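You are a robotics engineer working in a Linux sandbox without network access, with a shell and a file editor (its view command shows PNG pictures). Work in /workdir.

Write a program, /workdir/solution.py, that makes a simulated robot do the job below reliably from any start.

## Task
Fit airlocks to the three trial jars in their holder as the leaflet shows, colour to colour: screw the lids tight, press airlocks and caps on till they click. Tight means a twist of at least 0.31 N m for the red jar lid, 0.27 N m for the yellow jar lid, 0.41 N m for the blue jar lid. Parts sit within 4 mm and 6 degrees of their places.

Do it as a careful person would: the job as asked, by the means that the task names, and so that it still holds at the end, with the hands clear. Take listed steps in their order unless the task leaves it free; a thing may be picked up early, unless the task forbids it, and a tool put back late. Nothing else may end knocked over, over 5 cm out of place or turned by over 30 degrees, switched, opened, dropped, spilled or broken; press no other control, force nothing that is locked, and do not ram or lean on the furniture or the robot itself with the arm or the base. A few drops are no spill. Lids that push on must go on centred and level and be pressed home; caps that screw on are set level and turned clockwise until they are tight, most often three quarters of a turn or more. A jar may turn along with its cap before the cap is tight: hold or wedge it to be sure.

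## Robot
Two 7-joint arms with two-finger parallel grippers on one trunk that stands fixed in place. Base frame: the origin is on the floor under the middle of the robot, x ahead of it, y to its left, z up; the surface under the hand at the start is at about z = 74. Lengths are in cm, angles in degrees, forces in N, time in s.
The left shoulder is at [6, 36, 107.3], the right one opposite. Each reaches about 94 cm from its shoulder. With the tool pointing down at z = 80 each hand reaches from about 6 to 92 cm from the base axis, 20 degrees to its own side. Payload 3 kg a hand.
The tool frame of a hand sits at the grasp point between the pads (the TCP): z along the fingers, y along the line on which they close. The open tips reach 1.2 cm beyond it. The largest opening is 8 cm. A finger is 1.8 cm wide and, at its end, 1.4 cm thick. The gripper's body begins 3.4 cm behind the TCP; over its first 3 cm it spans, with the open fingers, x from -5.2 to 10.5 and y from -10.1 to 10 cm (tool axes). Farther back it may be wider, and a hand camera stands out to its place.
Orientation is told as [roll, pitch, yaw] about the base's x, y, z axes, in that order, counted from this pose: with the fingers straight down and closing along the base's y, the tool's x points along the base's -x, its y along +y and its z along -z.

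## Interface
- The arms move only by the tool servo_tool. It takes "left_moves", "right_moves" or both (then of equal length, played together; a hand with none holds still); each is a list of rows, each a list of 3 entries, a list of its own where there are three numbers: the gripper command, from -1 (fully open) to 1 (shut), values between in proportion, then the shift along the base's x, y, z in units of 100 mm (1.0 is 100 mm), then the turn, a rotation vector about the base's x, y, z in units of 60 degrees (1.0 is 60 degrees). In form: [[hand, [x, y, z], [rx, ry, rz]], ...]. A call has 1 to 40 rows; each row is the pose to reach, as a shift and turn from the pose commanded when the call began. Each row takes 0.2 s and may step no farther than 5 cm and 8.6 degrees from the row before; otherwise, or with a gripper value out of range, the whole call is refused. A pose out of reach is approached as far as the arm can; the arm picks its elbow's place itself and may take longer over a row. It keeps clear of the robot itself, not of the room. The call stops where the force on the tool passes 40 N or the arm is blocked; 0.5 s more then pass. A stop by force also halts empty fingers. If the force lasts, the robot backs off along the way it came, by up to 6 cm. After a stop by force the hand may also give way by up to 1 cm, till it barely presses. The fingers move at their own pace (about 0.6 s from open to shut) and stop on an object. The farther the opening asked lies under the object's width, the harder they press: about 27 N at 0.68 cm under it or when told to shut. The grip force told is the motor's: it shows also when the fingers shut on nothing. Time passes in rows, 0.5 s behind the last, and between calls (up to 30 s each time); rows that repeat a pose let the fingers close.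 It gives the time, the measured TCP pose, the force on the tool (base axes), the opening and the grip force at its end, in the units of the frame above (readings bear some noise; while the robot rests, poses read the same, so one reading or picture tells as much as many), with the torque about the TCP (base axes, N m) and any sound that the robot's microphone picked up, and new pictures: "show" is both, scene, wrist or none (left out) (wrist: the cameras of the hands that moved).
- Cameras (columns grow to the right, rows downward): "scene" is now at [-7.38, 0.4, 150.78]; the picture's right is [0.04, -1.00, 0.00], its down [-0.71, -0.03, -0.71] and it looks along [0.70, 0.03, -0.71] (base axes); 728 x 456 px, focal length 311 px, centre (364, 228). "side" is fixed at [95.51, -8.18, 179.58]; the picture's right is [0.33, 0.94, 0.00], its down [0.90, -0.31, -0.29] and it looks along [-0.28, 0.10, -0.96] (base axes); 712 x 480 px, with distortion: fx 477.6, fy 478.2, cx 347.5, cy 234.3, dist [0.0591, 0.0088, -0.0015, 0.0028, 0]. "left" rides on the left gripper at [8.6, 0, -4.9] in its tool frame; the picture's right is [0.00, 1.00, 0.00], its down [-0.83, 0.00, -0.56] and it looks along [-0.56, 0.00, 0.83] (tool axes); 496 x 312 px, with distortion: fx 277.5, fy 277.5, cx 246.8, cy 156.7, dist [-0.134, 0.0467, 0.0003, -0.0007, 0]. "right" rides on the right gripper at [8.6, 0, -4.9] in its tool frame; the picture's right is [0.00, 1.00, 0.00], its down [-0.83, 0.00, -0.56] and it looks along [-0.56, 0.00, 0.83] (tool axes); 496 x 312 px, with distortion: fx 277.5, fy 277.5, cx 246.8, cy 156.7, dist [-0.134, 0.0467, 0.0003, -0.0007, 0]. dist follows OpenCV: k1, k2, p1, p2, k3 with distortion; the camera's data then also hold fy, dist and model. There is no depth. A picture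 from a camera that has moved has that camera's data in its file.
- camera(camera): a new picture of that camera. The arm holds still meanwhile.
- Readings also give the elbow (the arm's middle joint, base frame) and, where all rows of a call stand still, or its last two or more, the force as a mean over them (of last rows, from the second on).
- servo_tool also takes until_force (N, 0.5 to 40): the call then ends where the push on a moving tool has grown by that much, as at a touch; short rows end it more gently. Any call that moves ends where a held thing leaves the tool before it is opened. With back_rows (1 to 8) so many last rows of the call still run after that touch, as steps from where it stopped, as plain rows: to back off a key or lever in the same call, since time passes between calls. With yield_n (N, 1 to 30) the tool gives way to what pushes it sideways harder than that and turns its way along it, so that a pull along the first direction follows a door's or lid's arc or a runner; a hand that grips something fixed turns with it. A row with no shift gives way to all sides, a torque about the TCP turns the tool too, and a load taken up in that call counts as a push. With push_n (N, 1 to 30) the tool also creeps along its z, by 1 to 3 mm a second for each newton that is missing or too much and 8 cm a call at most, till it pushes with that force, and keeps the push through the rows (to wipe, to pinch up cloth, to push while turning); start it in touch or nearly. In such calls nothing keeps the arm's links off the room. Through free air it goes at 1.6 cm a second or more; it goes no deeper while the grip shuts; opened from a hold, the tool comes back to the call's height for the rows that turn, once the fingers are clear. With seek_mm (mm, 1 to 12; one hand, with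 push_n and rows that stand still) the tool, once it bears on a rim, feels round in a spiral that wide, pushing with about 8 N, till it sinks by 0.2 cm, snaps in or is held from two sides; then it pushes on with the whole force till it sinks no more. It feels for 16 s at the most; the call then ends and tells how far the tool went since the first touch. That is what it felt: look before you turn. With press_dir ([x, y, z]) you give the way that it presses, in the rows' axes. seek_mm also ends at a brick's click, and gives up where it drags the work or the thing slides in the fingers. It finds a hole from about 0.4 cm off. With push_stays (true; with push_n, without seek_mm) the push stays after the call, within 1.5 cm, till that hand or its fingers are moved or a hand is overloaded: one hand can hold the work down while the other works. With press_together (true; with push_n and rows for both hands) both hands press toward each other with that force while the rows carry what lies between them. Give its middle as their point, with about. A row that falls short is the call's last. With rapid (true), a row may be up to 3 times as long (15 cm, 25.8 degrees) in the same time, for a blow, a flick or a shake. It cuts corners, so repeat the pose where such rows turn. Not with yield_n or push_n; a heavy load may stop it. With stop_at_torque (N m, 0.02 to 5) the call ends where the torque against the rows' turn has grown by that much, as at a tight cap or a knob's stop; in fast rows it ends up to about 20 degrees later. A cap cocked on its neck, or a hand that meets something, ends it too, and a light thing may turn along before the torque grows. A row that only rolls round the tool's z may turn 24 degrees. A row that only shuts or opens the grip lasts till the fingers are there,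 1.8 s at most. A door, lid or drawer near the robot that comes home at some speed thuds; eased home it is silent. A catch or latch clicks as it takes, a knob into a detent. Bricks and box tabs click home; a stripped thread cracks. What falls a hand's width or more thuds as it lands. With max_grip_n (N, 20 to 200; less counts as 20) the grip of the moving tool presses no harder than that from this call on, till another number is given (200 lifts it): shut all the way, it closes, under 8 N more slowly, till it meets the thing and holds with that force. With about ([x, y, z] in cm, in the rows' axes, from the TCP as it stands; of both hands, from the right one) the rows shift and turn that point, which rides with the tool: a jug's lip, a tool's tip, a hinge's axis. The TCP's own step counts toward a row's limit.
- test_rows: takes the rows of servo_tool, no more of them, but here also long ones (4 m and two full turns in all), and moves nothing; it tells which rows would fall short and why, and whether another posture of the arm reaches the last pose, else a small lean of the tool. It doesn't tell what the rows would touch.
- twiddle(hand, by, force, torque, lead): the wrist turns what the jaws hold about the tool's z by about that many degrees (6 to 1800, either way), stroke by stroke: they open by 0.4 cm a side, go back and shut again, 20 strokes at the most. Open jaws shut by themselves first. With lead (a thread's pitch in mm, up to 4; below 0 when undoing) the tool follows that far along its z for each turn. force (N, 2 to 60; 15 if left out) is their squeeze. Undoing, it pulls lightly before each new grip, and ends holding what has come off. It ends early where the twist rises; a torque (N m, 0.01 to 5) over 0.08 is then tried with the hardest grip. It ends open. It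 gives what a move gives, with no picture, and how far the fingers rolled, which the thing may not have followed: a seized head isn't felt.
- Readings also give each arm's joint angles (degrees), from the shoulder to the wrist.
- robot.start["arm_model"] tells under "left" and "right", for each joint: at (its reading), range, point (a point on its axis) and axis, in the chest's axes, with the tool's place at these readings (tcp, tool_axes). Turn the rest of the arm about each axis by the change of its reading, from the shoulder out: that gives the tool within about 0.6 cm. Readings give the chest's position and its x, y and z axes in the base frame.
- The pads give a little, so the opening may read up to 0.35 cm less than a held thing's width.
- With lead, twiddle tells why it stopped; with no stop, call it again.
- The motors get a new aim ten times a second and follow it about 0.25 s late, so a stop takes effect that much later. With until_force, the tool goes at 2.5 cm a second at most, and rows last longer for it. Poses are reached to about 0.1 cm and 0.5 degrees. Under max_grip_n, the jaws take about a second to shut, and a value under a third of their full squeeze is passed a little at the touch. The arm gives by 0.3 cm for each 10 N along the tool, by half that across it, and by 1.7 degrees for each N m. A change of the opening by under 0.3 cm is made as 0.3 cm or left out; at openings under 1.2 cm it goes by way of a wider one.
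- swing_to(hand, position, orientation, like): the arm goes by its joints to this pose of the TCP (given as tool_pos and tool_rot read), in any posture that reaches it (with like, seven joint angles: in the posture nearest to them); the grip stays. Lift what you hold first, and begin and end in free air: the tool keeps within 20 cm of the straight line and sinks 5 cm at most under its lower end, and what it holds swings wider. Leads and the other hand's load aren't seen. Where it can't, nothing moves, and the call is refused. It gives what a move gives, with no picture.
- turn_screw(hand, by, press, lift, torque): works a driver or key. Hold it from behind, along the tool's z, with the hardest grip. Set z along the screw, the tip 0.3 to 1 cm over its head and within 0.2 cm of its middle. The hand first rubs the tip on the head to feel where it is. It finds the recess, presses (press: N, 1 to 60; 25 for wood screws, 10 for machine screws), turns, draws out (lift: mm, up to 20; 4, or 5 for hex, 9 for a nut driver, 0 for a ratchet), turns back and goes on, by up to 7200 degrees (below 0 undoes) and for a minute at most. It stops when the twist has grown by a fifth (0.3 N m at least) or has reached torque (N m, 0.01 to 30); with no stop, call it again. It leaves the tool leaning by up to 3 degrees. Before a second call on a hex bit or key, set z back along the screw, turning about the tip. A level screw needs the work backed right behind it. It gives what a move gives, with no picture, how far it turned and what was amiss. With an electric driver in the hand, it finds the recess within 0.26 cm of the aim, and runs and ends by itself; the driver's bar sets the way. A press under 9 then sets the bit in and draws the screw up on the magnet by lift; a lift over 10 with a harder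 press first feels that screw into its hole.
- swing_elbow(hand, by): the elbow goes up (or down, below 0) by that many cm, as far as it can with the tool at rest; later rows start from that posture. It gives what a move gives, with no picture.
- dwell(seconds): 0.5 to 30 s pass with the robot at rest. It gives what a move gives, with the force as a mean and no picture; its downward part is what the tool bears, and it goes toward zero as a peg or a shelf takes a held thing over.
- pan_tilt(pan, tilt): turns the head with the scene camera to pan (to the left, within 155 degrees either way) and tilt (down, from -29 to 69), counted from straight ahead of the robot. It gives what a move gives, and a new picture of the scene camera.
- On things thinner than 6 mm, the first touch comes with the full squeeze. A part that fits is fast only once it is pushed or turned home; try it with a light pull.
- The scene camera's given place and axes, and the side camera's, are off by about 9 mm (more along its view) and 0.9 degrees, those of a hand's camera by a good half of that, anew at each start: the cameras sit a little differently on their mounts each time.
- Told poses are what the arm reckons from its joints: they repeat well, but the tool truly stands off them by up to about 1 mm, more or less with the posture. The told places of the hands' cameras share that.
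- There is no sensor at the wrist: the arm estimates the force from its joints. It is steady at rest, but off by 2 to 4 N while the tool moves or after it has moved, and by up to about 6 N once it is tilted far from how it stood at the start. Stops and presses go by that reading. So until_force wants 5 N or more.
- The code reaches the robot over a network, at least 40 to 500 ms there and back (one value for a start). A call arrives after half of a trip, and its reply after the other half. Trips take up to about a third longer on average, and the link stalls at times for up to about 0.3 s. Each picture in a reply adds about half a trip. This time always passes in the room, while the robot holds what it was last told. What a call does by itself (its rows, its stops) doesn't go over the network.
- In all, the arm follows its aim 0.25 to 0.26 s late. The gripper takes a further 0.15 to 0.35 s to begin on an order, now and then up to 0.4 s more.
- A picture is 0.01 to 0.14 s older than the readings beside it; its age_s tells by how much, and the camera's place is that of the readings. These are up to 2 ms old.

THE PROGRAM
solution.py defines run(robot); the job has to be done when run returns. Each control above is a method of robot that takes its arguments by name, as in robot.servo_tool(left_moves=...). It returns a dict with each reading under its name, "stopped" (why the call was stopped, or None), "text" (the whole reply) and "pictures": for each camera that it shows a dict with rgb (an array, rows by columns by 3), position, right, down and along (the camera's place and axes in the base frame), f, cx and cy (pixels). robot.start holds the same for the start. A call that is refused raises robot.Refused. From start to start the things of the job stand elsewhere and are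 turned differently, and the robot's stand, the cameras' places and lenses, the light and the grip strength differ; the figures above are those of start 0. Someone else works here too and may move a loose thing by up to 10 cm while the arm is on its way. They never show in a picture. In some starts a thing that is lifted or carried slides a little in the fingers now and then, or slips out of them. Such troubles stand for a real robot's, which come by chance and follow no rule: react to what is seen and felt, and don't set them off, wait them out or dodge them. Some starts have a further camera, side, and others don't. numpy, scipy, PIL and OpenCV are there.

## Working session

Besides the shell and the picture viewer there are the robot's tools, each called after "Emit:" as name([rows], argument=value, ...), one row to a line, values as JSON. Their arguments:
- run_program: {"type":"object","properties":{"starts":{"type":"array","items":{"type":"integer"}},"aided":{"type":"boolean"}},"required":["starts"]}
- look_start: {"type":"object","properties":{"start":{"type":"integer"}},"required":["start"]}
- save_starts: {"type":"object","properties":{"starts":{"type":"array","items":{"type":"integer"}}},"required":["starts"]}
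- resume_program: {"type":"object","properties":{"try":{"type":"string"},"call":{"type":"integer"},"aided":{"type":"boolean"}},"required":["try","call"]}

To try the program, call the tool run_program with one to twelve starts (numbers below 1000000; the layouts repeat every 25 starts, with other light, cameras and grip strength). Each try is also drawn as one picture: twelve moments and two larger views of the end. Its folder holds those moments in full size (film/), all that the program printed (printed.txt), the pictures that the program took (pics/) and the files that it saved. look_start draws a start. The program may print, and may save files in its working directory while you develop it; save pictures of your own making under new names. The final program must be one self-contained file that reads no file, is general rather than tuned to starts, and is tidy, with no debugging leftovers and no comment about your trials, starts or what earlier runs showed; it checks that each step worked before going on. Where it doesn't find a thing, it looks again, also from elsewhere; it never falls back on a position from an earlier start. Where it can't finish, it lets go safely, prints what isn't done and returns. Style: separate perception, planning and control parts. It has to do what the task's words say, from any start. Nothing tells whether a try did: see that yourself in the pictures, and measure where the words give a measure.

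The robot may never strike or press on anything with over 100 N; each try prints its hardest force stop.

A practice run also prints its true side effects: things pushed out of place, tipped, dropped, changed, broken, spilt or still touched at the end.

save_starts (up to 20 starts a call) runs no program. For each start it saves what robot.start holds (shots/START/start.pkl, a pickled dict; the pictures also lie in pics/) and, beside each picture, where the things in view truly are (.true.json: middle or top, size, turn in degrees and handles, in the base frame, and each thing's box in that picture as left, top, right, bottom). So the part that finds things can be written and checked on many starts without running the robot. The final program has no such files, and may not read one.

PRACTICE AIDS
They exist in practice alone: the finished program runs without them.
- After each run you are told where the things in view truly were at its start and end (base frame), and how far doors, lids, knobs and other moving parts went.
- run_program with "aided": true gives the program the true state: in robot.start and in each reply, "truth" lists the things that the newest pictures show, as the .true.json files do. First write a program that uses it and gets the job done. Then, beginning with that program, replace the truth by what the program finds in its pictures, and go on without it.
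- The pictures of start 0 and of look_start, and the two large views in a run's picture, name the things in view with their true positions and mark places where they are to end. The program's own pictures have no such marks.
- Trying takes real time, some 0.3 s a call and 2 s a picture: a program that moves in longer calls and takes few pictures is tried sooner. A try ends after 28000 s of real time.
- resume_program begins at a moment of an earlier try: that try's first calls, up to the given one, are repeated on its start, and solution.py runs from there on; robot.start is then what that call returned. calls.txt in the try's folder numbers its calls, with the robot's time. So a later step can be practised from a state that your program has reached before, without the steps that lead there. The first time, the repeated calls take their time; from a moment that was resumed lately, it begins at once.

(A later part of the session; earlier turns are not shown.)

```bash
cd /workdir; cat src/7_control.py src/8_cell.py; cat dev.py
```

```text
# ======================================================================== control: one arm

class Mishap(Exception):
    """A step did not go as planned; the message tells what was seen or felt."""


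class Lost(Mishap):
    """A part isn't where it was; it is likely to lie near the given place."""

    def __init__(self, message, place):
        super().__init__(message)
        self.place = place


class Link:
    """The robot's controls, its latest readings and whether it has heard a click."""

    def __init__(self, robot):
        self.robot, self.reading, self.clicked = robot, robot.start, False

    def call(self, control, **arguments):
        try:
            reply = getattr(self.robot, control)(**arguments)
        except self.robot.Refused as refusal:
            raise Mishap(f"{control} was refused: {refusal}") from None
        self.reading = {**self.reading, **reply}
        self.clicked |= any(sound in str(reply.get("heard")) for sound in ("click", "snap"))
        return reply


def paced(length):
    """The shares of a way, so many full rows long, at which its rows end. They shorten toward the end."""
    shares, left = [], length
    while left > 0.33:
        left -= min(1, 0.18 + 0.45 * left)
        shares.append(1 - left / length)
    return shares + [1.0]


class Arm:
    """Moves one hand. Every move is reckoned from the measured pose."""

    def __init__(self, link, side):
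        self.link, self.side = link, side
        self.kinematics = Kinematics(link.robot.start, side)
        self.camera = Camera()
        self.command = -1.0
        self.held = None  # the part between the fingers, in the tool's frame
        self.width = 0.0  # of that part, as the jaws found it
        self.source = None  # the stance at which it was taken

    def read(self, name):
        return np.array(self.link.reading[f"{self.side}_{name}"], float)

    @property
    def position(self):
        return self.read("tool_pos")

    @property
    def rot(self):
        return Rot.from_euler("xyz", self.read("tool_rot"), degrees=True).as_matrix() @ TOOL_DOWN

    @property
    def joints(self):
        return np.radians(self.read("joint angles"))

    @property
    def opening(self):
        return float(self.read("grip_width"))

    @property
    def load(self):
        """The held part, where it is now."""
        return self.held.in_world(self.position, self.rot)

    @property
    def grasp(self):
        axes = frame_along(self.held.axis)
        return Grasp(-self.held.centre @ axes, axes.T, self.width)

    def play(self, shifts, spins, **options):
        rows = [[self.command, (shift / 10).tolist(), (spin / 60).tolist()] for shift, spin in zip(shifts, spins)]
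        reply = self.link.call("servo_tool", **{f"{self.side}_moves": rows}, **options)
        self.check_load()
        return reply

    def check_load(self):
        if self.held and self.opening < min(self.width - 1.5, self.width / 2):
            part, self.held = self.held, None
            raise Lost(f"the {part} slipped out of the {self.side} hand", self.position)

    def move(self, position, rot=None, **options):
        """Goes along a straight line through free air."""
        shift = position - self.position
        spin = np.zeros(3) if rot is None else Rot.from_matrix(rot @ self.rot.T).as_rotvec(degrees=True)
        shares = paced(max(np.linalg.norm(shift) / 4.5, np.linalg.norm(spin) / 8))
        reply = self.play(np.outer(shares, shift), np.outer(shares, spin), **options)
        if np.linalg.norm(self.position - position) > 1.5 or "force" in str(reply["stopped"]):
            raise Mishap(f"the {self.side} hand fell short: {reply['stopped']}")

    def feel(self, position, force, step=0.5):
        """Creeps toward a point till the push has grown by a force; gives how far it stopped short."""
        shift = position - self.position
        shares = np.linspace(0, 1, int(np.clip(np.linalg.norm(shift) / step, 0, 39)) + 2)[1:]
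        reply = self.play(np.outer(shares, shift), np.outer(shares, np.zeros(3)), until_force=force)
        short = position - self.position
        if not reply["stopped"] and np.linalg.norm(short) > 0.25:  # it still pushes, if with less than that force
            self.play(-short[None], np.zeros((1, 3)))
        return float(np.linalg.norm(short))

    def roll(self, degrees, **options):
        """Turns the tool about its own z."""
        shares = np.linspace(0, 1, int(abs(degrees) / 20) + 2)[1:]
        self.play(np.outer(shares, np.zeros(3)), np.outer(shares, degrees * self.rot[:, 2]), **options)

    def swing(self, joints, splits=3):
        """Goes to a posture by the joints; where that is refused, by halves, and the shortest ways by rows."""
        (position,), (rot,) = self.kinematics.forward(joints)[:2]
        with warnings.catch_warnings(action="ignore"):
            orientation = Rot.from_matrix(rot @ TOOL_DOWN).as_euler("xyz", degrees=True)
        try:
            reply = self.link.call("swing_to", hand=self.side, position=position.tolist(),
                                   orientation=orientation.tolist(), like=np.degrees(joints).tolist())
        except Mishap:
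            if not splits:
                return self.move(position, rot)
            self.swing((self.joints + joints) / 2, splits - 1)
            return self.swing(joints, splits - 1)
        self.check_load()
        if np.linalg.norm(self.position - position) > 2:
            raise Mishap(f"the {self.side} arm's swing fell short: {reply['stopped']}")

    def hold_still(self, **options):
        return self.play(np.zeros((1, 3)), np.zeros((1, 3)), **options)

    def open(self, opening=8.0):
        self.held = None
        if abs(self.command - (1 - opening / 4)) > 0.01:
            self.command = float(1 - opening / 4)
            self.hold_still()

    def shut(self, width):
        """Closes the jaws, which are to stop on something of about that width."""
        self.command = 1.0
        stopped = self.hold_still()["stopped"]
        self.width = self.opening
        if stopped or not -0.65 < self.width - width < 0.45:
            raise Mishap(f"the {self.side} jaws stopped at {self.width:.2f} cm instead of {width:.2f} cm")

    def look(self):
        picture = self.hold_still(show="wrist")["pictures"][self.side]
        return View(picture, self.camera, (self.position, self.rot), self.opening)


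# ======================================================================== control: getting about and looking

# Views of the right hand, mirrored for the left: target in the holder's frame, heading, lean, distance.
OVERVIEW = (((0, 0, 1.8), -60, -10, 29), ((0, 0, 1.8), 0, -15, 30), ((15, -6, -2), 0, 3, 35),
            ((0, 0, 1.8), 70, 10, 31), ((0, 0, 1.8), 150, -25, 31), ((14, -30, -2), 170, -28, 34),
            ((18, -24, -2), 65, 8, 35), ((20, -27, -2), 0, 0, 36), ((-3, -28, -2), 0, -10, 36))


class Cell:
    """The two arms at the bench."""

    def __init__(self, robot):
        self.link = Link(robot)
        self.arms = {side: Arm(self.link, side) for side in SIDES}
        self.models = {side: arm.kinematics for side, arm in self.arms.items()}
        self.head = Camera()
        self.bench = None

    def room(self, but=None):
        return Room(self.bench, [part for part in self.bench.parts if part is not but]) if self.bench else UnseenRoom()

    def travel(self, arm, position, rot, joints=None):
        """Rises, swings across and comes down to a pose."""
        if joints is None:
            (joints,), (strain,) = arm.kinematics.solve(position, rot)
            if np.isinf(strain):
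                raise Mishap(f"the {arm.side} hand can't reach {position.round()}")
        near = np.linalg.norm(position - arm.position) < 2.5 and np.abs(joints - arm.joints).max() < 0.3
        if not near:
            points = np.vstack([PALM_POINTS, finger_points(arm.opening)] + ([arm.held.hull()] if arm.held else []))
            stops, free = plan_way(arm.kinematics, self.room(), (arm.position, arm.rot, arm.joints),
                                   (position, rot, joints), points)
            if free < 0.5:
                raise Mishap(f"no clear way for the {arm.side} hand to {position.round()}")
            rise = arm.kinematics.forward(stops[0])[0][0, 2] - arm.position[2]
            if rise > 0.7:
                arm.move(arm.position + rise * UP)
            for stop in stops[1:]:
                arm.swing(stop)
        if near or np.linalg.norm(position - arm.position) > 0.3:
            arm.move(position, rot)

    def park(self, arm):
        if np.linalg.norm(arm.position - PARKING[arm.side]) > 3:
            self.travel(arm, PARKING[arm.side], tool_axes(0))

    def alone(self, side):
        """An arm, once the other one is out of its way."""
        for other in self.arms.values():
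            if other.side != side:
                self.park(other)
        return self.arms[side]

    def stand_by(self, stance):
        """Takes the stance's arm to where its way in begins."""
        arm = self.alone(stance.side)
        self.travel(arm, stance.position + stance.back, stance.rot, stance.joints)
        return arm

    def spot_holder(self):
        """The holder, roughly, from the head's camera."""
        for arm in self.arms.values():
            self.park(arm)
        for pan, tilt in ((0, 45), (0, 36), (20, 42), (-20, 42)):
            view = View(self.link.call("pan_tilt", pan=pan, tilt=tilt)["pictures"]["scene"], self.head)
            holder = find_fixture([view], "wood", HOLDER_SIZE, TABLE + MAT_SIZE[2] + HOLDER_SIZE[2] / 2,
                                  grid(np.arange(35, 95), np.arange(-45, 45)), upright_rots(-90, 90, 10), 8)
            if holder and holder.rating > LIKELY:
                return holder
        raise Mishap("the holder isn't to be seen")

    def overview(self, holder, aside):
        """Pictures of the whole bench from both hands, their headings turned aside by some degrees."""
        views = []
        for side, sign in SIDES.items():
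            arm = self.alone(side)
            arm.open()
            for target, heading, lean, distance in OVERVIEW:
                rot = holder.rot @ tool_axes(aside - sign * heading, lean)
                with suppress(Mishap):
                    self.travel(arm, viewing_pose(holder.world(np.multiply(target, [1, -sign, 1])), rot, distance), rot)
                    views.append(arm.look())
        return views

    def look_round(self, target, headings=(0, 90, 180, 270), lean=-8, distance=27):
        """Yields pictures of a spot from several sides, with the hand that is nearer to it as far as that will do."""
        arms = sorted(self.arms.values(), key=lambda arm: np.linalg.norm(arm.position - target))
        for heading in headings:
            stances = (plan_look({arm.side: arm.kinematics}, self.room(), target, heading, lean, distance) for arm in arms)
            stance = next(filter(None, stances), None)
            if stance:
                with suppress(Mishap):
                    arm = self.stand_by(stance)
                    arm.open()
                    yield arm.look()

    def survey(self, aside=0):
        """Finds the fixtures and checks the stacks; forgets the loose parts. Gives the pictures."""
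        holder = self.bench.holder if self.bench and not aside else self.spot_holder()
        views = self.overview(holder, aside)
        if len(views) < len(OVERVIEW):
            raise Mishap("too few pictures of the bench could be taken")
        if self.bench:
            self.bench.loose = []
            follow_holder(self.bench, holder, views)
            for colour in COLOURS:
                review_stack(self.bench, colour, views)
        else:
            calibrate(holder, views)
            self.bench = find_fixtures(views, holder) if holder.rating > SURE else None
        if not self.bench:
            raise Mishap("the holder, the mat, the rack and the leaflet weren't all made out")
        return views


# ---------------------------------------------------------------- DEV ONLY
import pickle, time, traceback, sys
np.set_printoptions(suppress=True, linewidth=220, precision=2)
class D:
    f=None; truth={}; floats=[]; recs=[]; n=0; t=0; t0=time.time(); c0=time.process_time(); job=None; views=[]; depth=0; mishaps=0
WALL,MISHAPS=62,6
class Enough(BaseException): pass
def log(*a):
    if D.f is None: D.f=open('dev.txt','w')
    print(f'[{D.n} {D.t:.0f}s w{time.time()-D.t0:.0f}]',*a,file=D.f,flush=True)
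_print=print
def print(*a,**k):
    if 'file' not in k: log('PRINT',*a); D.mishaps+=isinstance(a[0],Mishap)
    _print(*a,**k)
NAMES={'jar':'%s trial jar','lid':'%s jar lid','airlock':'%s airlock','cap':'%s airlock cap'}
def note_truth(o):
    T=o.get('truth')
    if not T: return
    fl=[t for t in T if 'float' in t['name']]
    D.floats=fl+[t for t in D.floats if all(np.linalg.norm(np.subtract(t['centre'],u['centre']))>1.5 for u in fl)][:max(0,6-len(fl))]
    for t in T: t['n']=D.n; D.truth[t['name']]=t
def tru(p):
    if p.kind is FLOAT: return min(D.floats,key=lambda t:np.linalg.norm(t['centre']-p.centre)+.001*(D.n-t['n']),default=None)
    return D.truth.get(NAMES[p.kind.name]%p.colour)
def desc(p):
    t=tru(p); s=f'{p} r{p.rating:.2f} at {p.centre} t{angle_between(p.axis,UP):.1f}'
    return s+(f' ERR{p.centre-t["centre"]} t{t["tilt"]}'+('' if t['n']==D.n else f' (old {t["n"]})') if t else '')
_call=Link.call
def call(self,control,**a):
    if time.time()-D.t0>WALL*60 or D.mishaps>MISHAPS: raise Enough
    try: o=_call(self,control,**a)
    except Mishap as e: log('REFUSED',e,{k:np.round(v) for k,v in a.items() if k in('like','position')},a.get('hand'),self.reading.get(f"{a.get('hand')}_joint angles"),self.reading['left_tool_pos'],self.reading['right_tool_pos']); raise
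    D.n+=1; D.t=o.get('time_s',D.t); note_truth(o)
    if o.get('heard'): log('heard',o['heard'])
    if o.get('stopped') and 'as was asked' not in o['stopped']: log('stopped',control,o['stopped'][:160])
    if control=='swing_to':
        e=np.abs(np.array(o[a['hand']+'_joint angles'])-a['like'])
        if e.max()>12: log('swing posture differs',np.round(a['like']),o[a['hand']+'_joint angles'])
    return o
Link.call=call
def pack(v):
    return dict(png=cv2.imencode('.png',v.rgb)[1],cam=(v.camera.offset.copy(),v.camera.cast.copy()),tool=v.tool,opening=v.opening,
                g={k:getattr(v,k) for k in('told_position','told_axes','focal','middle','dist')})
def pp(p): return (p.kind.name,p.colour,p.centre.copy(),p.rot.copy(),p.rating)
_look=Arm.look
def look(self):
    v=_look(self); v.idx=len(D.views); D.views.append(dict(pack(v),side=self.side,n=D.n,truth=self.link.reading.get('truth'))); return v
Arm.look=look
def wrap(name,after,owner=None):
    g=globals(); f=getattr(owner,name) if owner else g[name]
    def w(*a,**k):
        c=time.process_time(); r=f(*a,**k)
        try: after(r,time.process_time()-c,*a,**k)
        except Exception: log('DEVERR',traceback.format_exc()[-300:])
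        return r
    setattr(owner,name,w) if owner else g.__setitem__(name,w)
def rec(tag,prior,r,v): D.recs.append((tag,pp(prior),pp(r),v.idx))
wrap('see_resting',lambda r,c,p,v:(rec('rest',p,r,v),log(f' rest v{v.idx}',desc(r),'moved',r.centre-p.centre,f'{angle_between(r.axis,p.axis):.0f}')))
wrap('see_held',lambda r,c,p,v:(rec('held',p,r,v),log(f' held v{v.idx}',desc(r.in_world(*v.tool)),'moved',r.centre-p.centre,f'{angle_between(r.axis,p.axis):.1f} w{v.opening}')))
wrap('see_fitted',lambda r,c,p,V:(rec('fitted',p,r,V[0]),log(f' fitted v{V[0].idx}+{len(V)-1}',desc(r),'moved',r.centre-p.centre)) if V else 0)
def _ho(r,c,p,v,end):
    if r is not None:
        P=p.world(circles([(end*FLOAT.half,x) for x in(.2,.45,.7)],16)); g=np.log(v.sample(v.smooth,v.project(P[v.shows(P)])).mean(1)+.02)
        log(f' hollow v{v.idx} end{end} {r:.2f} std {g.std():.2f} d{np.linalg.norm(v.position-p.centre):.0f}')
wrap('hollowness',_ho)
def _bf(r,c,trials,V):
    f=sys._getframe(2); n=f.f_code.co_name
    if n=='follow_base':
        st=f.f_locals['stack']; t=[t for t in(tru(p) for p in st[:3]) if t and t['n']==D.n] if st else [D.truth.get('jar holder')]
        log(f' base v{V[0].idx} {f.f_locals["colour"]}/{len(st)} r{r.rating:.2f}',r.centre[:2],'moved',(r.centre-trials[0][0].centre)[:2],*([f'ERR{(r.centre-t[-1]["centre"])[:2]}'] if t and t[-1] else []))
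    if n=='review_stack': log(' review',desc(r))
wrap('best_fit',_bf)
wrap('find_parts',lambda r,c,B,V,W,area:log(f'find_parts {c:.0f}s v{V[0].idx}..{V[-1].idx} {len(r)}/{len(W)}',*['\n      '+desc(p) for p in r]))
wrap('calibrate',lambda r,c,h,V:log(f'calibrate {len(V)} views r{h.rating:.2f}',h.centre,D.truth.get('jar holder',{}).get('centre')))
wrap('find_fixtures',lambda r,c,V,h:log('fixtures',r and [(round(t.rating,2),h.local(t.centre)) for t in(r.mat,r.rack,r.leaflet)]))
def _plan(r,c,job,kind,colours):
    save_state()
    if r:
        p,s,col=r; log(f'PLAN {c:.1f}s {p} -> {col} {s.side} cost {s.cost:.2f} open {s.opening:.1f} w{s.grasp.width:.1f} off {s.grasp.offset} slant {angle_between(s.grasp.rot[:,2],-UP):.0f} lean {angle_between(s.rot[:,2],-UP):.0f}')
    else: log(f'PLAN {c:.1f}s none')
wrap('plan',_plan,Job)
wrap('plan_way',lambda r,c,*a:log(f' way {c:.1f}s free {r[1]:.1f} n{0 if r[0] is None else len(r[0])-1}') if r[1]<2.5 or c>.7 or len(r[0])>2 else 0)
wrap('feel',lambda r,c,arm,pos,force,*a:log(f'  feel {force} short {r:.2f}',arm.position,'F',arm.read('wrist_force'),arm.held and desc(arm.load)),Arm)
wrap('shut',lambda r,c,arm,w:log(f'  shut {arm.width:.2f}/{w:.2f} F{arm.read("grip_force")}'),Arm)
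wrap('roll',lambda r,c,arm,d,**k:log(f'  roll {d}',arm.position,'q7',arm.read('joint angles')[6],arm.read('moment'),*[(n,t['centre'][2],t['yaw']) for n,t in D.truth.items() if t['n']==D.n and ('jar' in n) and np.linalg.norm((t['centre']-arm.position)[:2])<2]) if k else 0,Arm)
def _mv(r,c,arm,*a,**k):
    if np.linalg.norm(arm.position-a[0])>.4: log('  MOVE off',arm.position-a[0],sys._getframe(2).f_code.co_name,arm.read('wrist_force'))
    if sys._getframe(2).f_code.co_name=='twist_tight':
        R=arm.link.reading; log('  tw',R['left_moment'][2],R['right_moment'][2],R['left_wrist_force'],*[t['yaw'] for n,t in sorted(D.truth.items()) if t['n']==D.n and 'jar' in n and 'holder' not in n and np.linalg.norm((t['centre']-arm.position)[:2])<2])
wrap('move',_mv,Arm)
def state():
    J=D.job; B=J.bench
    return dict(n=D.n,fix=[(t.centre,t.rot) for t in(B.holder,B.mat,B.rack,B.leaflet)],loose=[pp(p) for p in B.loose],stacks={c:[pp(p) for p in s] for c,s in B.stacks.items()},
                tight=[p.colour for p in J.tight],cams={s:(a.camera.offset,a.camera.cast) for s,a in J.cell.arms.items()},reading={k:v for k,v in J.cell.link.reading.items() if k not in('pictures','text','truth')},
                commands={s:a.command for s,a in J.cell.arms.items()})
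D.states=[]
def save_state(): D.states.append(state())
_tighten=tighten
def tighten(cell,colour): save_state(); log('TIGHTEN',colour); _tighten(cell,colour)
KINDS={k.name:k for k in SEATS}
def unp(t): k=KINDS[t[0]]; return Part(k.shape(t[1]),t[2].copy(),t[3].copy(),t[4],k,t[1])
def bench_of(S):
    hs=holder_shape(); shapes=[hs[hs.point[:,2]>HOLDER_SIZE[2]/2-.01],None,None,None]
    return Bench(*[Thing(s,*f) for s,f in zip(shapes,S['fix'])],[unp(t) for t in S['loose']],[],{c:[unp(t) for t in s] for c,s in S['stacks'].items()})
RESUME=None
def run(robot):
    note_truth(robot.start)
    if RESUME:
        S=pickle.loads(RESUME); robot.start.update({**S['reading'],**robot.start}) ; D.n=S['n']
    job=D.job=Job(robot)
    if RESUME:
        job.cell.bench=B=bench_of(S); job.tight={B.stacks[c][1] for c in S['tight']}; job.surveys=1; sv=job.survey
        for s,a in job.cell.arms.items(): a.camera.offset,a.camera.cast=S['cams'][s]; a.command=S['commands'][s]
        job.survey=lambda:setattr(job,'survey',sv)
    try: job.work()
    except Enough: print('DEV CAP',[job.step_of(c) for c in COLOURS])
    except Exception: print(traceback.format_exc()[-1500:])
    finally:
        try:
            with suppress(Enough): job.finish()
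        finally:
            pickle.dump(dict(views=D.views,recs=D.recs,states=D.states),open('log.pkl','wb')); log("END cpu",round(time.process_time()-D.c0),"MB",__import__("resource").getrusage(0).ru_maxrss//1024)
```

```bash
cd /workdir; cat src/2_view.py src/3_fit.py
```

```text
# ======================================================================== perception: pictures

@dataclass
class Camera:
    """What a camera is found to differ by from its told data."""
    offset: np.ndarray = field(default_factory=lambda: np.zeros(6))  # shift and turn (radians), own axes
    cast: np.ndarray = field(default_factory=lambda: np.zeros(2))


class View:
    """One picture, with the geometry and the colour tones of its pixels."""

    def __init__(self, picture, camera, tool=None, opening=0.0):
        self.rgb, self.camera, self.tool, self.opening = picture["rgb"], camera, tool, opening
        self.told_position = np.array(picture["position"], float)
        self.told_axes = orthonormal(np.array([picture["right"], picture["down"], picture["along"]]).T)
        self.focal = np.array([picture["f"], picture.get("fy", picture["f"])], float)
        self.middle = np.array([picture["cx"], picture["cy"]]) - 0.5
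        self.dist = np.array(picture.get("dist", np.zeros(5)), float)
        self.smooth = cv2.GaussianBlur(self.rgb, (0, 0), 0.7)

    @property
    def position(self):
        return self.told_position + self.told_axes @ self.camera.offset[:3]

    @property
    def axes(self):
        return self.told_axes @ Rot.from_rotvec(self.camera.offset[3:]).as_matrix()

    def from_tool(self):
        """The same picture in the frame of the tool that carries its camera."""
        view, (position, rot) = copy(self), self.tool
        view.told_position, view.told_axes = (self.told_position - position) @ rot, rot.T @ self.told_axes
        view.tool = np.zeros(3), np.eye(3)
        return view

    def depth(self, points):
        return (points - self.position) @ self.axes[:, 2]

    def project(self, points):
        local = (points - self.position) @ self.axes
        x, y = np.moveaxis(np.clip(local[..., :2] / np.maximum(local[..., 2:], 1e-3), -3, 3), -1, 0)
        k1, k2, p1, p2, k3 = self.dist
        r = x * x + y * y
        bend = 1 + r * (k1 + r * (k2 + r * k3))
        return self.middle + self.focal * np.stack([x * bend + 2 * p1 * x * y + p2 * (r + 2 * x * x),
                                                    y * bend + 2 * p2 * x * y + p1 * (r + 2 * y * y)], -1)

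    def on_level(self, pixels, z):
        """Where the rays through the pixels meet a height."""
        flat = ((np.array(pixels, float) - self.middle) / self.focal).reshape(-1, 1, 2)
        flat = cv2.undistortPointsIter(flat, np.eye(3), self.dist, None, None, (3, 20, 1e-8)).reshape(-1, 2)
        rays = np.column_stack([flat, np.ones(len(flat))]) @ self.axes.T
        return self.position + rays * ((z - self.position[2]) / np.minimum(rays[:, 2], -1e-3))[:, None]

    def shows(self, points):
        return self.sample(self.clear, self.project(points)) > 0.5

    def mask(self, hulls):
        """The pixels that the convex hulls of some point sets cover."""
        image = np.zeros(self.rgb.shape[:2], np.uint8)
        for points in hulls:
            if self.depth(points).min() > 0.5:
                cv2.fillConvexPoly(image, cv2.convexHull(np.int32(self.project(points) + 0.5)), 255)
        return image

    def without(self, hulls):
        """The same picture with the pixels of some things left out."""
        view = copy(self)
        view.tones, view.clear = self.tones, self.clear & ~self.mask(hulls)
        return view

    @cached_property
    def clear(self):
        """The pixels that the hand's own fingers leave free."""
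        boxes = finger_boxes(self.opening) if self.tool else ()
        image = 255 - self.mask(corners(*box) @ self.tool[1].T + self.tool[0] for box in boxes)
        image[[0, -1]] = image[:, [0, -1]] = 0
        return cv2.erode(image, np.ones((5, 5), np.uint8))

    @staticmethod
    def sample(image, pixels):
        """Values of a byte image at any array of pixels, from 0 to 1."""
        flat = np.float32(pixels).reshape(-1, 2)
        rows = np.resize(flat, (len(flat) // 1000 + 1, min(len(flat), 1000), 2)) if len(flat) else np.zeros((1, 1, 2), "f")
        values = cv2.remap(image, rows, None, cv2.INTER_LINEAR).reshape(-1, *image.shape[2:])[:len(flat)]
        return values.reshape(*pixels.shape[:-1], *image.shape[2:]) / np.float32(255)

    def chroma(self):
        """Log red over green, log blue over green, and log brightness."""
        red, green, blue = cv2.split(np.log(cv2.GaussianBlur(np.float32(self.rgb), (0, 0), 1.0) + 4))
        return red - green - self.camera.cast[0], blue - green - self.camera.cast[1], (red + green + blue) / 3

    @cached_property
    def tones(self):
        """How much each pixel looks like each tone."""
        u, v, light = self.chroma()
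        grey = ramp(np.hypot(u, v + 0.04), 0.3, 0.14)
        light = light - np.log(np.clip(np.percentile(self.smooth[::4, ::4, 1], 70), 80, 140))
        tones = {
            "red": ramp(u - np.abs(v), 0.1, 0.6),
            "yellow": ramp(-v - 2.2 * np.abs(u), 0.12, 0.55) * ramp(u - 0.15 * v, 0.17, 0.24),
            "blue": ramp(v - 0.6 * np.abs(u), 0.06, 0.22),
            "wood": ramp(u, 0.1, 0.2) * ramp(-v - u, -0.05, 0.1) * ramp(-v - 2.2 * u, 0.45, 0.2),
            "warm": ramp(u - v, 0.2, 0.32),
            "white": grey * ramp(light, -0.7, 0.4),
            "mat": grey * ramp(light, 0.0, -0.3),
            "black": ramp(light, -0.4, -1.3) * ramp(np.hypot(u, v), 0.9, 0.5),
        }
        return {name: np.uint8(255 * value) for name, value in tones.items()}


# ======================================================================== perception: fitting shapes

@dataclass
class Match:
    """A thing's outline in one view, and where the picture's edges lie from it."""
    point: np.ndarray
    normal: np.ndarray
    offset: np.ndarray
    weight: np.ndarray
    pixel: np.ndarray  # cm to a pixel


def match_edges(thing, view, reach):
    _, point, normal, tone = thing.shape.outline(thing.centre, thing.rot[None], view.position)
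    shown = view.shows(point) & ((tone != "faint") | (reach < 0.45))
    if shown.sum() < 6:
        return None
    point, normal, tone = point[shown], normal[shown], np.where(tone == "faint", "any", tone)[shown]
    pixel = view.depth(point) / view.focal[0]
    span = int(np.clip(2 * reach / pixel.mean(), 4, 120))
    steps = np.arange(-span - 4, span + 5) / 2
    start = view.project(point)
    at = start[:, None] + (view.project(point + normal * pixel[:, None]) - start)[:, None] * steps[:, None]
    rgb, inside = view.sample(view.smooth, at), np.zeros(at.shape[:2])
    inside[tone == "any"] = -0.1 * steps
    for name in set(tone) - {"any"}:
        inside[tone == name] = view.sample(view.tones[name], at[tone == name])
    change = np.linalg.norm(rgb[:, 5:-3] - rgb[:, 3:-5], axis=2)
    gate = np.clip(inside[:, :-8] - inside[:, 8:], 0, 1) * view.sample(view.clear, at[:, 4:-4])
    rows, steps = np.arange(len(point)), steps[4:-4]
    best = np.argmax((change * np.sqrt(gate) * np.exp(-2 * (steps / span) ** 2))[:, 1:-1], 1) + 1
    for _ in range(2):
        best = np.clip(best + np.argmax([change[rows, best + k] for k in (-1, 0, 1)], 0) - 1, 1, len(steps) - 2)
    before, peak, after = (change[rows, best + k] for k in (-1, 0, 1))
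    shift = np.clip(0.25 * (after - before) / np.maximum(2 * peak - before - after, 1e-6), -0.5, 0.5)
    weight = ramp(gate[rows, best], 0.04, 0.25) * ramp(peak, 0.008, 0.03)
    return Match(point, normal, (steps[best] + shift) * pixel, weight, pixel)


def belief(shift=5.0, tilt=30.0, axes=np.eye(3)):
    """How firmly a pose is held, from its doubt along and about the given axes."""
    firm = 1 / np.r_[np.broadcast_to(shift, 3), np.radians(np.broadcast_to(tilt, 3))]
    return firm[:, None] * np.kron(np.eye(2), axes.T)


def fit(items, reaches, cameras=()):
    """Moves things, and cameras on their mounts, till the outlines lie on the pictures' edges.

    Each item is (thing, the views of it, the belief in its present pose).
    """
    things = [thing for thing, _, _ in items]
    starts = [(thing.centre, thing.rot) for thing in things]
    size = 6 * (len(things) + len(cameras))
    slot = {id(item): slice(6 * k, 6 * k + 6) for k, item in enumerate([*things, *cameras])}
    for reach in reaches:
        held, drift = np.zeros((size, size)), np.zeros(size)
        for (thing, _, firm), (centre, rot) in zip(items, starts):
            at = slot[id(thing)]
            held[at, at] = firm
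            drift[at] = np.r_[thing.centre - centre, Rot.from_matrix(thing.rot @ rot.T).as_rotvec()]
        for camera in cameras:
            at = slot[id(camera)]
            held[at, at], drift[at] = belief(0.5, 0.5), camera.offset
        rows, offsets, weights, scales = [], [], [], []
        for thing, view in ((thing, view) for thing, views, _ in items for view in views):
            edges = match_edges(thing, view, reach)
            if edges is None:
                continue
            row = np.zeros((len(edges.point), size))
            row[:, slot[id(thing)]] = np.c_[edges.normal, np.cross(edges.point - thing.centre, edges.normal)]
            if id(view.camera) in slot:
                lever = np.cross(edges.point - view.position, edges.normal)
                row[:, slot[id(view.camera)]] = -np.c_[edges.normal @ view.axes, lever @ view.axes]
            doubt = 0.03 + 0.6 * edges.pixel
            rows.append(row)
            offsets.append(edges.offset)
            weights.append(edges.weight * min(1, 30 / len(row)) / doubt ** 2)
            scales.append(np.maximum(doubt, reach / 4))
        if not rows:
            return
        rows, offsets, weights, scales = map(np.concatenate, (rows, offsets, weights, scales))
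        step = np.zeros(size)
        for loose in (4, 2, 1, 1):
            robust = weights / (1 + ((offsets - rows @ step) / (loose * scales)) ** 2) ** 2
            step = np.linalg.solve((rows.T * robust) @ rows + held.T @ held,
                                   rows.T @ (robust * offsets) - held.T @ held @ drift)
        for thing in things:
            move = step[slot[id(thing)]]
            thing.centre, thing.rot = thing.centre + move[:3], Rot.from_rotvec(move[3:]).as_matrix() @ thing.rot
        for camera in cameras:
            camera.offset = camera.offset + step[slot[id(camera)]]


def rate(thing, views):
    """The share of a thing's outline that lies on edges, in the views that show it best."""
    shares, counts = [], []
    for view in views:
        edges = match_edges(thing, view, 0.25)
        if edges is not None:
            near = np.exp(-0.5 * (edges.offset / (0.07 + 0.6 * edges.pixel)) ** 2)
            shares.append(np.mean(edges.weight * near))
            counts.append(len(near))
    if not shares:
        return 0.0
    weight = np.array(counts) * (0.2 + np.array(shares))
    return float(np.average(shares, weights=weight) * weight.sum() / (weight.sum() + 3))


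def best_fit(trials, views):
    """The best fit of several trials: (start, the belief in it, by how much it has to outrate the others)."""
    fits = []
    for start, firm, handicap in trials:
        part = replace(start)
        fit([(part, views, firm)], (0.8, 0.7, 0.5, 0.4, 0.3, 0.25))
        part.rating = rate(part, views)
        fits.append((part.rating - handicap, part))
    return max(fits, key=lambda pair: pair[0])[1]


def vote(views, tone, points, window=0.0):
    """How much the surroundings of the points have a tone, over the views that show them; and their number."""
    total, count = np.zeros(len(points)), np.zeros(len(points))
    for view in views:
        pixels = view.project(points)
        shown = view.sample(view.clear, pixels) > 0.5
        if shown.any():
            size = int(window * view.focal[0] / np.median(view.depth(points[shown]))) | 1
            total += shown * view.sample(cv2.blur(view.tones[tone] & view.clear, (size, size)), pixels)
            count += shown
    return total / (count + 0.3), count


def peaks(points, values, least, apart, count):
    """The points with the highest values, no two of them close together."""
    found, values = [], values.copy()
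    while len(found) < count and len(values) and values.max() > least:
        found.append(points[values.argmax()])
        values[np.linalg.norm(points - found[-1], axis=1) < apart] = -np.inf
    return found


def contrast(shape, rots, centres, views, gap):
    """For each centre and rotation, how much more of its tone lies just inside the outline than outside."""
    middle = centres.mean(0)
    total, count = np.zeros((len(centres), len(rots))), np.full(len(rots), 8.0)
    for view in views:
        which, point, normal, tone = shape.outline(middle, rots, view.position)
        shown = view.shows(point) & (tone != "faint")
        shifts = np.float32(view.project(centres) - view.project(middle))[:, None]
        count += np.bincount(which[shown], minlength=len(rots))
        for name in set(tone[shown]):
            use = shown & (tone == name)
            image = view.smooth if name == "any" else view.tones[name]
            inside, outside = (view.sample(image, shifts + np.float32(view.project(point[use] + side * normal[use])))
                               for side in (-gap, gap))
            gain = 0.5 * ramp(np.abs(inside - outside).sum(-1), 0.03, 0.2) if name == "any" else inside - outside
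            present, first = np.unique(which[use], return_index=True)
            total[:, present] += np.add.reduceat(gain, first, axis=1)
    return total / count
```

```bash
cd /workdir; cat src/4_see.py; cat sub.py; cat t44.py
```

```text
# ======================================================================== perception: finding things

LEVEL = dict(shift=(5, 5, 0.002), tilt=(0.01, 0.01, 20))
SEATED = dict(shift=(0.2, 0.2, 0.02), tilt=0.4)
LIKELY, SURE = 0.33, 0.58  # ratings
HOLLOW = 0.22  # the hollowness from which a float's end is its open one
LYING = turn(UP, np.arange(0, 360, 10)) @ turn(Y, 90)
SEED_HEIGHTS = {CAP: (0.8, 1.8), LID: (1.2, 2.2), JAR: (2.8, 3.8), AIRLOCK: (1.6, 2.6, 3.4), FLOAT: (1.0, 1.8, 2.6)}


def upright_rots(low, high, step):
    return turn(UP, np.arange(low, high + 1e-6, step))


def best_pose(shape, rots, centres, views, gap):
    scores = contrast(shape, rots, centres, views, gap)
    k, m = np.unravel_index(scores.argmax(), scores.shape)
    return Thing(shape, centres[k], rots[m], scores[k, m])


def find_fixture(views, tone, size, height, area, rots, window):
    """A box that stands on the table with its middle at a height, somewhere in an area."""
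    def near(seed, rots, steps):
        thing = best_pose(block(tone, size, min(max(size) / 12, 2.0)), rots, seed + grid(steps, steps, [0]), views, 1.0)
        thing.shape = block(tone, size)
        fit([(thing, views, belief(**LEVEL))], (3, 2, 1, 0.5, 0.3))
        thing.rating = rate(thing, views)
        return thing

    points = np.c_[area, np.full(len(area), height)]
    seeds = peaks(points, vote(views, tone, points, window)[0], 0.25, 7, 6)
    found = sorted((near(seed, rots, np.arange(-5, 5.1)) for seed in seeds), key=lambda thing: -thing.rating)
    found += [near(thing.centre, thing.rot[None], np.arange(-10, 10.1, 0.7)) for thing in found[:2]]
    return max(found, key=lambda thing: thing.rating, default=None)


def measure_cast(camera, views, holder):
    """Sets a camera's colour cast from the grey mat round the holder."""
    points = holder.world(grid(np.arange(-6, 16), np.arange(-29, 30), [-HOLDER_SIZE[2] / 2]))
    points = points[np.any(np.abs(holder.local(points)) > HOLDER_SIZE / 2 + 4, 1)]
    samples = []
    for view in views:
        columns, rows = np.int32(view.project(points[view.shows(points)])).T
        samples.append(np.stack(view.chroma()[:2], -1)[rows, columns])
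        vars(view).pop("tones", None)
    camera.cast = np.clip(camera.cast + np.median(np.concatenate(samples), 0), -0.25, 0.25)


def calibrate(holder, views):
    """Finds the holder's exact pose and how the hands' cameras sit, from the holder and the fingers."""
    cameras = list({id(view.camera): view.camera for view in views}.values())
    for camera in cameras:
        camera.offset = np.zeros(6)
        measure_cast(camera, [view for view in views if view.camera is camera], holder)
    fit([(holder, views, belief(**LEVEL))], (4, 2))
    close = [view.from_tool() for view in views]
    for view in close:
        view.clear = np.full_like(view.rgb[..., 0], 255)
    shape = holder_shape()
    holder.shape = shape[shape.point[:, 2] > HOLDER_SIZE[2] / 2 - 0.01]
    pads = Thing(pad_shape(views[0].opening), np.zeros(3), np.eye(3))
    fit([(holder, views, belief(**LEVEL))], (1.5, 1, 0.6, 0.4), cameras)
    fit([(holder, views, belief(**LEVEL)), (pads, close, belief(1e-4, 1e-3))], (0.35, 0.25, 0.2), cameras)
    for view in views:
        vars(view).pop("clear", None)
    holder.rating = rate(holder, views)


def find_mat(views, holder):
    """The dark mat that the holder stands on."""
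    steps, play, shape = np.arange(-60, 60, 0.5), (MAT_SIZE - HOLDER_SIZE) / 2, block("mat", MAT_SIZE)
    dark = vote(views, "mat", holder.world(grid(steps, steps, [-HOLDER_SIZE[2] / 2])))[0]
    dark = np.uint8(255 * dark).reshape(len(steps), -1).T
    rim = shape[shape.point[:, 2] > 0.4 * MAT_SIZE[2]]
    poses = grid(np.arange(-play[0], play[0]), np.arange(-play[1], play[1]), np.arange(-16, 17, 2))
    inside, outside = (placed(rim.point + side * rim.outward, poses * [1, 1, 0], turn(UP, poses[:, 2]))[..., :2]
                       for side in (-1, 1))
    scores = (View.sample(dark, 2 * (inside - steps[0])) - View.sample(dark, 2 * (outside - steps[0]))).mean(1)
    mats = [Thing(shape, np.r_[holder.world(pose)[:2], TABLE + MAT_SIZE[2] / 2], holder.rot @ turn(UP, pose[2]))
            for pose in peaks(poses, scores, -1, 2.5, 5)]
    return best_fit([(mat, belief(**LEVEL), 0) for mat in mats], views)


@dataclass
class Bench:
    """What is known of the workplace."""
    holder: Thing
    mat: Thing
    rack: Thing
    leaflet: Thing
    loose: list = field(default_factory=list)
    ghosts: list = field(default_factory=list)  # parts that a closer look didn't bear out
    stacks: dict = field(default_factory=lambda: {colour: [] for colour in COLOURS})

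    @property
    def parts(self):
        return sum(self.stacks.values(), self.loose)

    @property
    def blocks(self):
        return (self.holder, HOLDER_SIZE), (self.rack, RACK_SIZE)

    def seat(self, kind, colour):
        """A part as it will stand once it is fitted to the stack of a colour."""
        hole, stack = self.holder.world(HOLES[colour]), self.stacks[colour]
        middle = stack[0].centre if stack else hole
        return Part.at(kind, "white" if kind is FLOAT else colour, np.r_[middle[:2], hole[2] + SEATS[kind]], UP)

    def floors(self, point, doubt=0.0):
        """The heights of what a thing near a point may lie on."""
        mat, holder = (np.min(size[:2] / 2 - np.abs(thing.local(point)[:2]))
                       for thing, size in ((self.mat, MAT_SIZE), (self.holder, HOLDER_SIZE)))
        levels = TABLE + np.cumsum([0, MAT_SIZE[2], HOLDER_SIZE[2]])
        return levels[[mat < doubt, mat >= -doubt and holder < doubt, holder >= -doubt]]

    def settled(self, part):
        """A part as it comes to rest, if it is let go about level and just over its floor."""
        axis = unit(part.axis * (UP if abs(part.axis[2]) > 0.7 else 1 - UP))
        centre = np.r_[part.centre[:2], self.floors(part.centre)[0] + part.kind.reach_down(axis[2])]
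        if angle_between(axis, part.axis) > 12 or abs(centre[2] - part.centre[2]) > 0.8:
            return part
        return replace(part, centre=centre, rot=shortest_turn(part.axis, axis) @ part.rot)

    def mistrust(self, part):
        """How much a pose is rated down for lying where its like has been seen wrongly."""
        return 0.1 * sum(ghost.kind is part.kind and ghost.distance(part.centre) < 0.5 for ghost in self.ghosts)

    def free(self, points, parts):
        """Which points lie in no fixture and none of the parts, and not behind the leaflet."""
        sheet = self.leaflet.local(points)
        free = (sheet[:, 0] < -0.6) | (np.abs(sheet[:, 1]) > LEAFLET_SIZE[1] / 2 + 0.3)
        free &= np.any(np.abs(self.holder.local(points)) > HOLDER_SIZE / 2 + 0.2, 1)
        for part in parts:
            free &= part.distance(points) > 0.6
        return free


def find_fixtures(views, holder):
    """The bench, or None if one of its fixtures isn't made out."""
    area = holder.centre + grid(np.arange(-25, 45), np.arange(-50, 50), [0])
    area = area[np.any(np.abs(holder.local(area)) > HOLDER_SIZE / 2 + 3, 1), :2]
    rack = find_fixture(views, "wood", RACK_SIZE, TABLE + 2.2, area, upright_rots(-90, 90, 10), 2.5)
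    leaning = upright_rots(-45, 45, 5) @ turn(Y, LEAFLET_LEAN)
    leaflet = find_fixture(views, "white", LEAFLET_SIZE, TABLE + 13.05, area, leaning, 15)
    fixtures = find_mat(views, holder), rack, leaflet
    return Bench(holder, *fixtures) if all(thing and thing.rating > 0.3 for thing in fixtures) else None


def nearest_views(views, point, count=8):
    showing = [view for view in views if view.shows(point[None])[0]]
    return sorted(showing, key=lambda view: np.linalg.norm(view.position - point))[:count]


def rests(kind, bench, point):
    """The ways to rest flat near a point: (rotations, height of the middle)."""
    ways = []
    for floor in bench.floors(point, 1.5):
        ways.append((np.eye(3)[None], floor + kind.half))
        if kind.half > kind.widest:
            ways.append((LYING, floor + kind.widest))
    if kind is AIRLOCK:
        ways[0] = np.eye(3)[None], TABLE + 5.3  # it stands only with its stem in the rack
    return [(rots, z) for rots, z in ways if kind is JAR or abs(z + kind.anchor * rots[0, 2, 2] - point[2]) < 2.2]


def guess_poses(kind, colour, seed, bench, views):
    """Likely poses of a part whose colour lies at the seed, each with the belief in it."""
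    shape, guesses = kind.shape(colour, 0.7).moved(-kind.anchor * UP), []
    for rots, z in rests(kind, bench, seed):
        centres = grid(*(seed[:2, None] + np.linspace(-1, 1, 9) * (2.4 if kind is JAR else 1.2)), [z + kind.anchor * rots[0, 2, 2]])
        guesses.append((best_pose(shape, rots, centres, views, 0.3), belief((1, 1, 0.01), (0.05, 0.05, 20))))
    axes = directions(240, -0.45) if kind is AIRLOCK else directions(80, 0)
    rots, centres = np.array([frame_along(axis) for axis in axes]), seed + grid(*[[-0.6, 0, 0.6]] * 3)
    lowest = centres[:, 2:] - kind.anchor * axes[:, 2] - kind.reach_down(axes[:, 2])
    floors = bench.floors(seed, kind.half + 2)
    scores = contrast(shape, rots, centres, views, 0.3) - 0.15 * np.abs(lowest - np.clip(lowest, floors[0], floors[-1]))
    for axis in peaks(axes, scores.max(0), -1, 0.6, 3 if kind is AIRLOCK else 1):
        k = np.argmax(axes @ axis)
        guesses.append((Thing(shape, centres[scores[:, k].argmax()], rots[k]), belief(1, 15)))
    guesses = [(Part.at(kind, colour, pose.centre - kind.anchor * pose.rot[:, 2], pose.rot[:, 2]), firm)
               for pose, firm in guesses]
    return guesses + [(part.flipped(), firm) for part, firm in guesses if kind is JAR and part.axis[2] < 0.5]


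def explain(kind, colour, seed, bench, views):
    """Poses that might explain the pictures at a seed. Those that float or sink are rated down."""
    views = nearest_views(views, seed)
    for guess, firm in guess_poses(kind, colour, seed, bench, views):
        part = best_fit([(guess, firm, 0)], views)
        lowest = part.centre[2] - kind.reach_down(part.axis[2])
        gap = min(abs(lowest - floor) for floor in bench.floors(part.centre, kind.half + 1))
        part.rating -= 0 if firm[2, 2] > 10 else 0.03 + min(0.15 * gap, 0.12)
        part.rating -= bench.mistrust(part)
        yield part


def candidates(bench, views, kind, colour, count, area):
    """Poses for parts of one sort, from the patches of their colour that no known part accounts for."""
    points = np.concatenate([np.c_[area, np.full(len(area), TABLE + z)] for z in SEED_HEIGHTS[kind]])
    points[np.all(np.abs(bench.holder.local(points)[:, :2]) < HOLDER_SIZE[:2] / 2, 1), 2] += HOLDER_SIZE[2]
    points = points[bench.free(points, bench.parts)]
    known = [part.hull(0.3) for part in bench.parts if part.colour == colour]
    known += [bench.holder.world(hole + DOT + circles([(0, 1.2)])) for hole in HOLES.values()]
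    rest = [view.without(known) for view in views]
    inner, shown = vote(rest, colour, points, kind.patch)
    patch = (inner - vote(rest, colour, points, 2.2 * kind.patch)[0]) * (shown >= 2)
    found = []
    for seed in peaks(points, patch, 0.02, 2.5, 30 if kind is FLOAT else 8):
        sure = [part for part in found if part.rating > SURE]
        if len(peaks(np.array([part.centre for part in sure]), np.ones(len(sure)), 0, 2, count)) == count:
            break
        if bench.free(seed[None], sure)[0]:
            found += explain(kind, colour, seed, bench, rest)
    return found


def find_parts(bench, views, wanted, area):
    """The parts of the wanted (kind, colour)s that lie in an area; they are added to the bench."""
    missing, found = list(wanted), []
    for kind in SEED_HEIGHTS:
        colours = [colour for sort, colour in wanted if sort is kind]
        pool = [part for colour in dict.fromkeys(colours)
                for part in candidates(bench, views, kind, colour, colours.count(colour), area)]
        for part in sorted(pool, key=lambda part: -part.rating):
            apart = all(other.distance(part.along(kind.half / 4)) > 0.3 for other in bench.parts)
            if (kind, part.colour) in missing and part.seen and apart and bench.free(part.centre[None], [])[0]:
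                missing.remove((kind, part.colour))
                found.append(part)
                bench.loose.append(part)
    return found


def unconfused(bench, part, view):
    """A view without the things that may hide a loose part or be taken for it."""
    far = np.linalg.norm(part.centre - view.position)
    hulls = [other.hull() for other in bench.parts if other is not part
             and (other.kind is part.kind is FLOAT or np.linalg.norm(other.centre - view.position) < far - 2)]
    for thing, size in bench.blocks:
        eye, middle = thing.local(np.array([view.position, part.centre]))
        if not np.any((eye * middle > 0) & (np.minimum(abs(eye), abs(middle)) > size / 2)):
            hulls.append(thing.world(corners(-size / 2, size / 2)))
    return view.without(hulls)


def see_resting(part, view):
    """A part on the bench, as a close view shows it. It may have rolled or been pushed a little."""
    level, steps = belief((0.5, 0.5, 0.01), (0.1, 0.1, 10)), np.arange(-4, 4.1, 0.4)
    moved = best_pose(part.kind.shape(part.colour, 0.7), upright_rots(-20, 20, 10) @ part.rot,
                      part.centre + grid(steps, steps, [0]), [view], 0.3)
    starts = [(part, 0), (replace(part, centre=moved.centre, rot=moved.rot), 0.05)]
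    if part.kind in (JAR, AIRLOCK) and abs(part.axis[2]) < 0.7:
        starts.append((part.flipped(), 0.12))
    trials = [(start, level, handicap) for start, handicap in starts] + [(part, belief(0.5, 8), 0.15)]
    if part.kind is AIRLOCK and 0.08 < abs(part.axis[2]) < 0.95:  # it leans, and may have sunk
        hinge = unit(np.cross(UP, part.axis)) * np.sign(part.axis[2])
        trials += [(replace(start, centre=start.centre - 0.05 * degrees * UP, rot=turn(hinge, degrees) @ start.rot),
                    belief(0.5, 8), 0.1) for start, _ in starts[:2] for degrees in (6, 14)]
    return best_fit(trials, [view])


def see_held(held, view):
    """A part between the fingers, in the tool's frame. Only a clear sight makes it count as slid or swung."""
    down = unit(-view.tool[1][2] * [1, 0, 1] + 1e-6)
    starts = [(0, slide, 1.5, 0.25) for slide in (0, 0.7, 1.4, 2.2, 3)]
    end_on = abs(held.axis @ unit(held.centre - LENS))
    if end_on < 0.85:  # beyond that a swing can't be told; it shows best on a long part seen from its side
        handicap = 0.17 if held.kind is AIRLOCK and end_on < 0.7 else 0.35
        starts += [(swing, slide, 8, handicap) for swing, slide in product((0, -14, 14, -32, 32, -52, 52), (0, 1))]
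    trials = [(replace(held, centre=turn(Y, swing) @ held.centre + slide * down, rot=turn(Y, swing) @ held.rot),
               belief((0.4, 0.04, 0.4), (0.7, doubt, 0.7)), handicap) for swing, slide, doubt, handicap in starts]
    unmoved, views = (held, belief((0.05, 0.03, 0.05), 0.7), 0), [view.from_tool()]
    near = best_fit([unmoved], views)
    seen = near if near.rating > 0.75 else best_fit([unmoved] + trials, views)
    return seen if seen.rating > SURE else near if near.rating > LIKELY else held


def see_fitted(part, views):
    """A part of a stack, where it should sit."""
    return best_fit([(part, belief(**SEATED), 0)], nearest_views(views, part.centre))


def follow_base(bench, colour, view):
    """Updates what the next part of a stack goes on. False if the view shows that it isn't there."""
    stack = bench.stacks[colour]
    base, firm = bench.holder, belief((0.1, 0.1, 0.002), (0.01, 0.01, 0.2))
    if stack:
        parts = [part for part in stack if part.kind in (LID, AIRLOCK)] or stack
        first, *rest = (part.shape.moved(part.centre - stack[0].centre) for part in parts)
        base, sight = Thing(sum(rest, first), stack[0].centre, np.eye(3)), unit(parts[0].centre - view.position)
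        doubt, steep = 0.15 if rest else 0.3, np.clip(-1.5 * sight[2], 0.2, 1)  # a flat view tells little of distance
        firm = belief((steep * doubt, doubt, 0.02), 0.4, turn(UP, bearing(sight)))
    if view.shows(base.world(base.shape.point)).mean() < 0.2:
        return True
    seen = best_fit([(base, firm, 0)], [view])
    if seen.rating > LIKELY:
        for thing in stack or [base]:
            thing.centre = np.r_[seen.centre[:2], thing.centre[2]]
    return seen.rating > 0.2


def hollowness(part, view, end):
    """How hollow one end (1 or -1) of a float looks, by its shading; None if the view doesn't show it well."""
    def light(points):
        return np.log(view.sample(view.smooth, view.project(points)).mean(1) + 0.02)

    middle, normal = part.along(end * FLOAT.half), end * part.axis
    sight = unit(view.position - middle)
    aside = unit(np.cross(normal, sight) + 1e-6)
    face = np.array([np.cross(aside, normal), aside])
    rim, inner = (circles([(0, radius)], 24)[:, :2] for radius in (0.95, 0.55))
    shown = view.shows(middle + rim @ face) & view.shows(middle + inner @ face)
    if normal @ sight < 0.4 or shown.sum() < 14:
        return None
    rim, inner = rim[shown], inner[shown]
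    inside = light(middle + inner @ face)
    nearer, across = np.linalg.lstsq(np.c_[inner, np.ones(len(inner))], inside, rcond=None)[0][:2]
    return (np.mean(np.abs(light(middle + rim @ face) - inside)) + abs(across) - nearer) / 2


def closed_end_up(part, view):
    """A part with its axis toward its closed end, if it is a float, by all that has been seen of its ends."""
    for end in (1, -1) if part.kind is FLOAT else ():
        hollow = hollowness(part, view, end)
        if hollow is not None:
            part = replace(part, upright=part.upright + end * np.clip(1 - hollow / HOLLOW, -1.5, 1))
    return part.flipped() if part.upright < -0.3 else part


def follow_holder(bench, guess, views):
    """Finds the holder anew near a guess and takes the stacks along."""
    old, holder = bench.holder, replace(bench.holder, centre=guess.centre, rot=guess.rot)
    fit([(holder, views, belief(**LEVEL))], (3, 1.5, 0.6, 0.3))
    if rate(holder, views) > LIKELY:
        bench.holder = holder
        for part in sum(bench.stacks.values(), []):
            part.centre = holder.world(old.local(part.centre))


def review_stack(bench, colour, views):
    """Strikes off a stack's lid or jar if it has gone, and looks whether its next part has been left on it."""
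    stack = bench.stacks[colour]
    if len(nearest_views(views, bench.seat(LID, colour).centre)) < 3:
        return
    while stack and see_fitted(stack[:2][-1], views).rating < 0.3:
        del stack[len(stack[:2]) - 1:]
    for kind in list(SEATS)[len(stack):][:1]:
        seat, leans = bench.seat(kind, colour), ((0, 0), (0, 15), (120, 15), (240, 15))
        views, steps = nearest_views(views, seat.centre, 5), np.arange(-3, 3.1, 0.4)
        perched = [replace(seat, centre=seat.along(share * TOUCH[kind]), rot=turn(UP, heading) @ turn(Y, lean))
                   for share in (0.4, 1) for heading, lean in leans]
        if kind is AIRLOCK:  # it may also have toppled and lie on the lid
            lying = best_pose(seat.shape, LYING, seat.along(-0.7) + grid(steps, steps, [0]), views, 0.3)
            perched.append(replace(seat, centre=lying.centre, rot=lying.rot))
        part = best_fit([(seat, belief(**SEATED), 0)] + [(start, belief(0.6, 10), 0.05) for start in perched], views)
        if part.rating - bench.mistrust(part) > kind.likely + 0.04 and bench.free(part.centre[None], bench.loose)[0]:
            home = kind in (JAR, FLOAT) and np.linalg.norm(part.centre - seat.centre) < 0.5
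            (stack if home else bench.loose).append(seat if home else part)
def sub(f,a,b):
    f='/workdir/src/'+f if not f.startswith('/') else f
    s=open(f).read(); assert s.count(a)==1,(f,a[:60],s.count(a)); open(f,'w').write(s.replace(a,b))
from dl import *
import pickle
start=pickle.load(open('shots/0/start.pkl','rb'))
k=Kinematics(start,'right'); q=np.radians([87.7, 32.7, -42.9, 122.2, -110.7, 56.2, -200.6]); pos=np.array([59.11, 0.74, 96.34]); rot=Rot.from_euler('xyz',[-76.4, -89.3, 69.2],degrees=True).as_matrix()@TOOL_DOWN
H=np.arange(TABLE+8,TABLE+45,4); above=pos+np.outer(np.maximum(H-pos[2],0),UP)
for relax in (False,True):
    Q,r=k.track(np.tile(q,(len(H),1)),above,rot,15,relax)
    for a,b in zip(Q[3:],r[3:]): print(relax,np.degrees(a).round(),b,k.forward(a)[0][0],k.margin(a).round(1))
```

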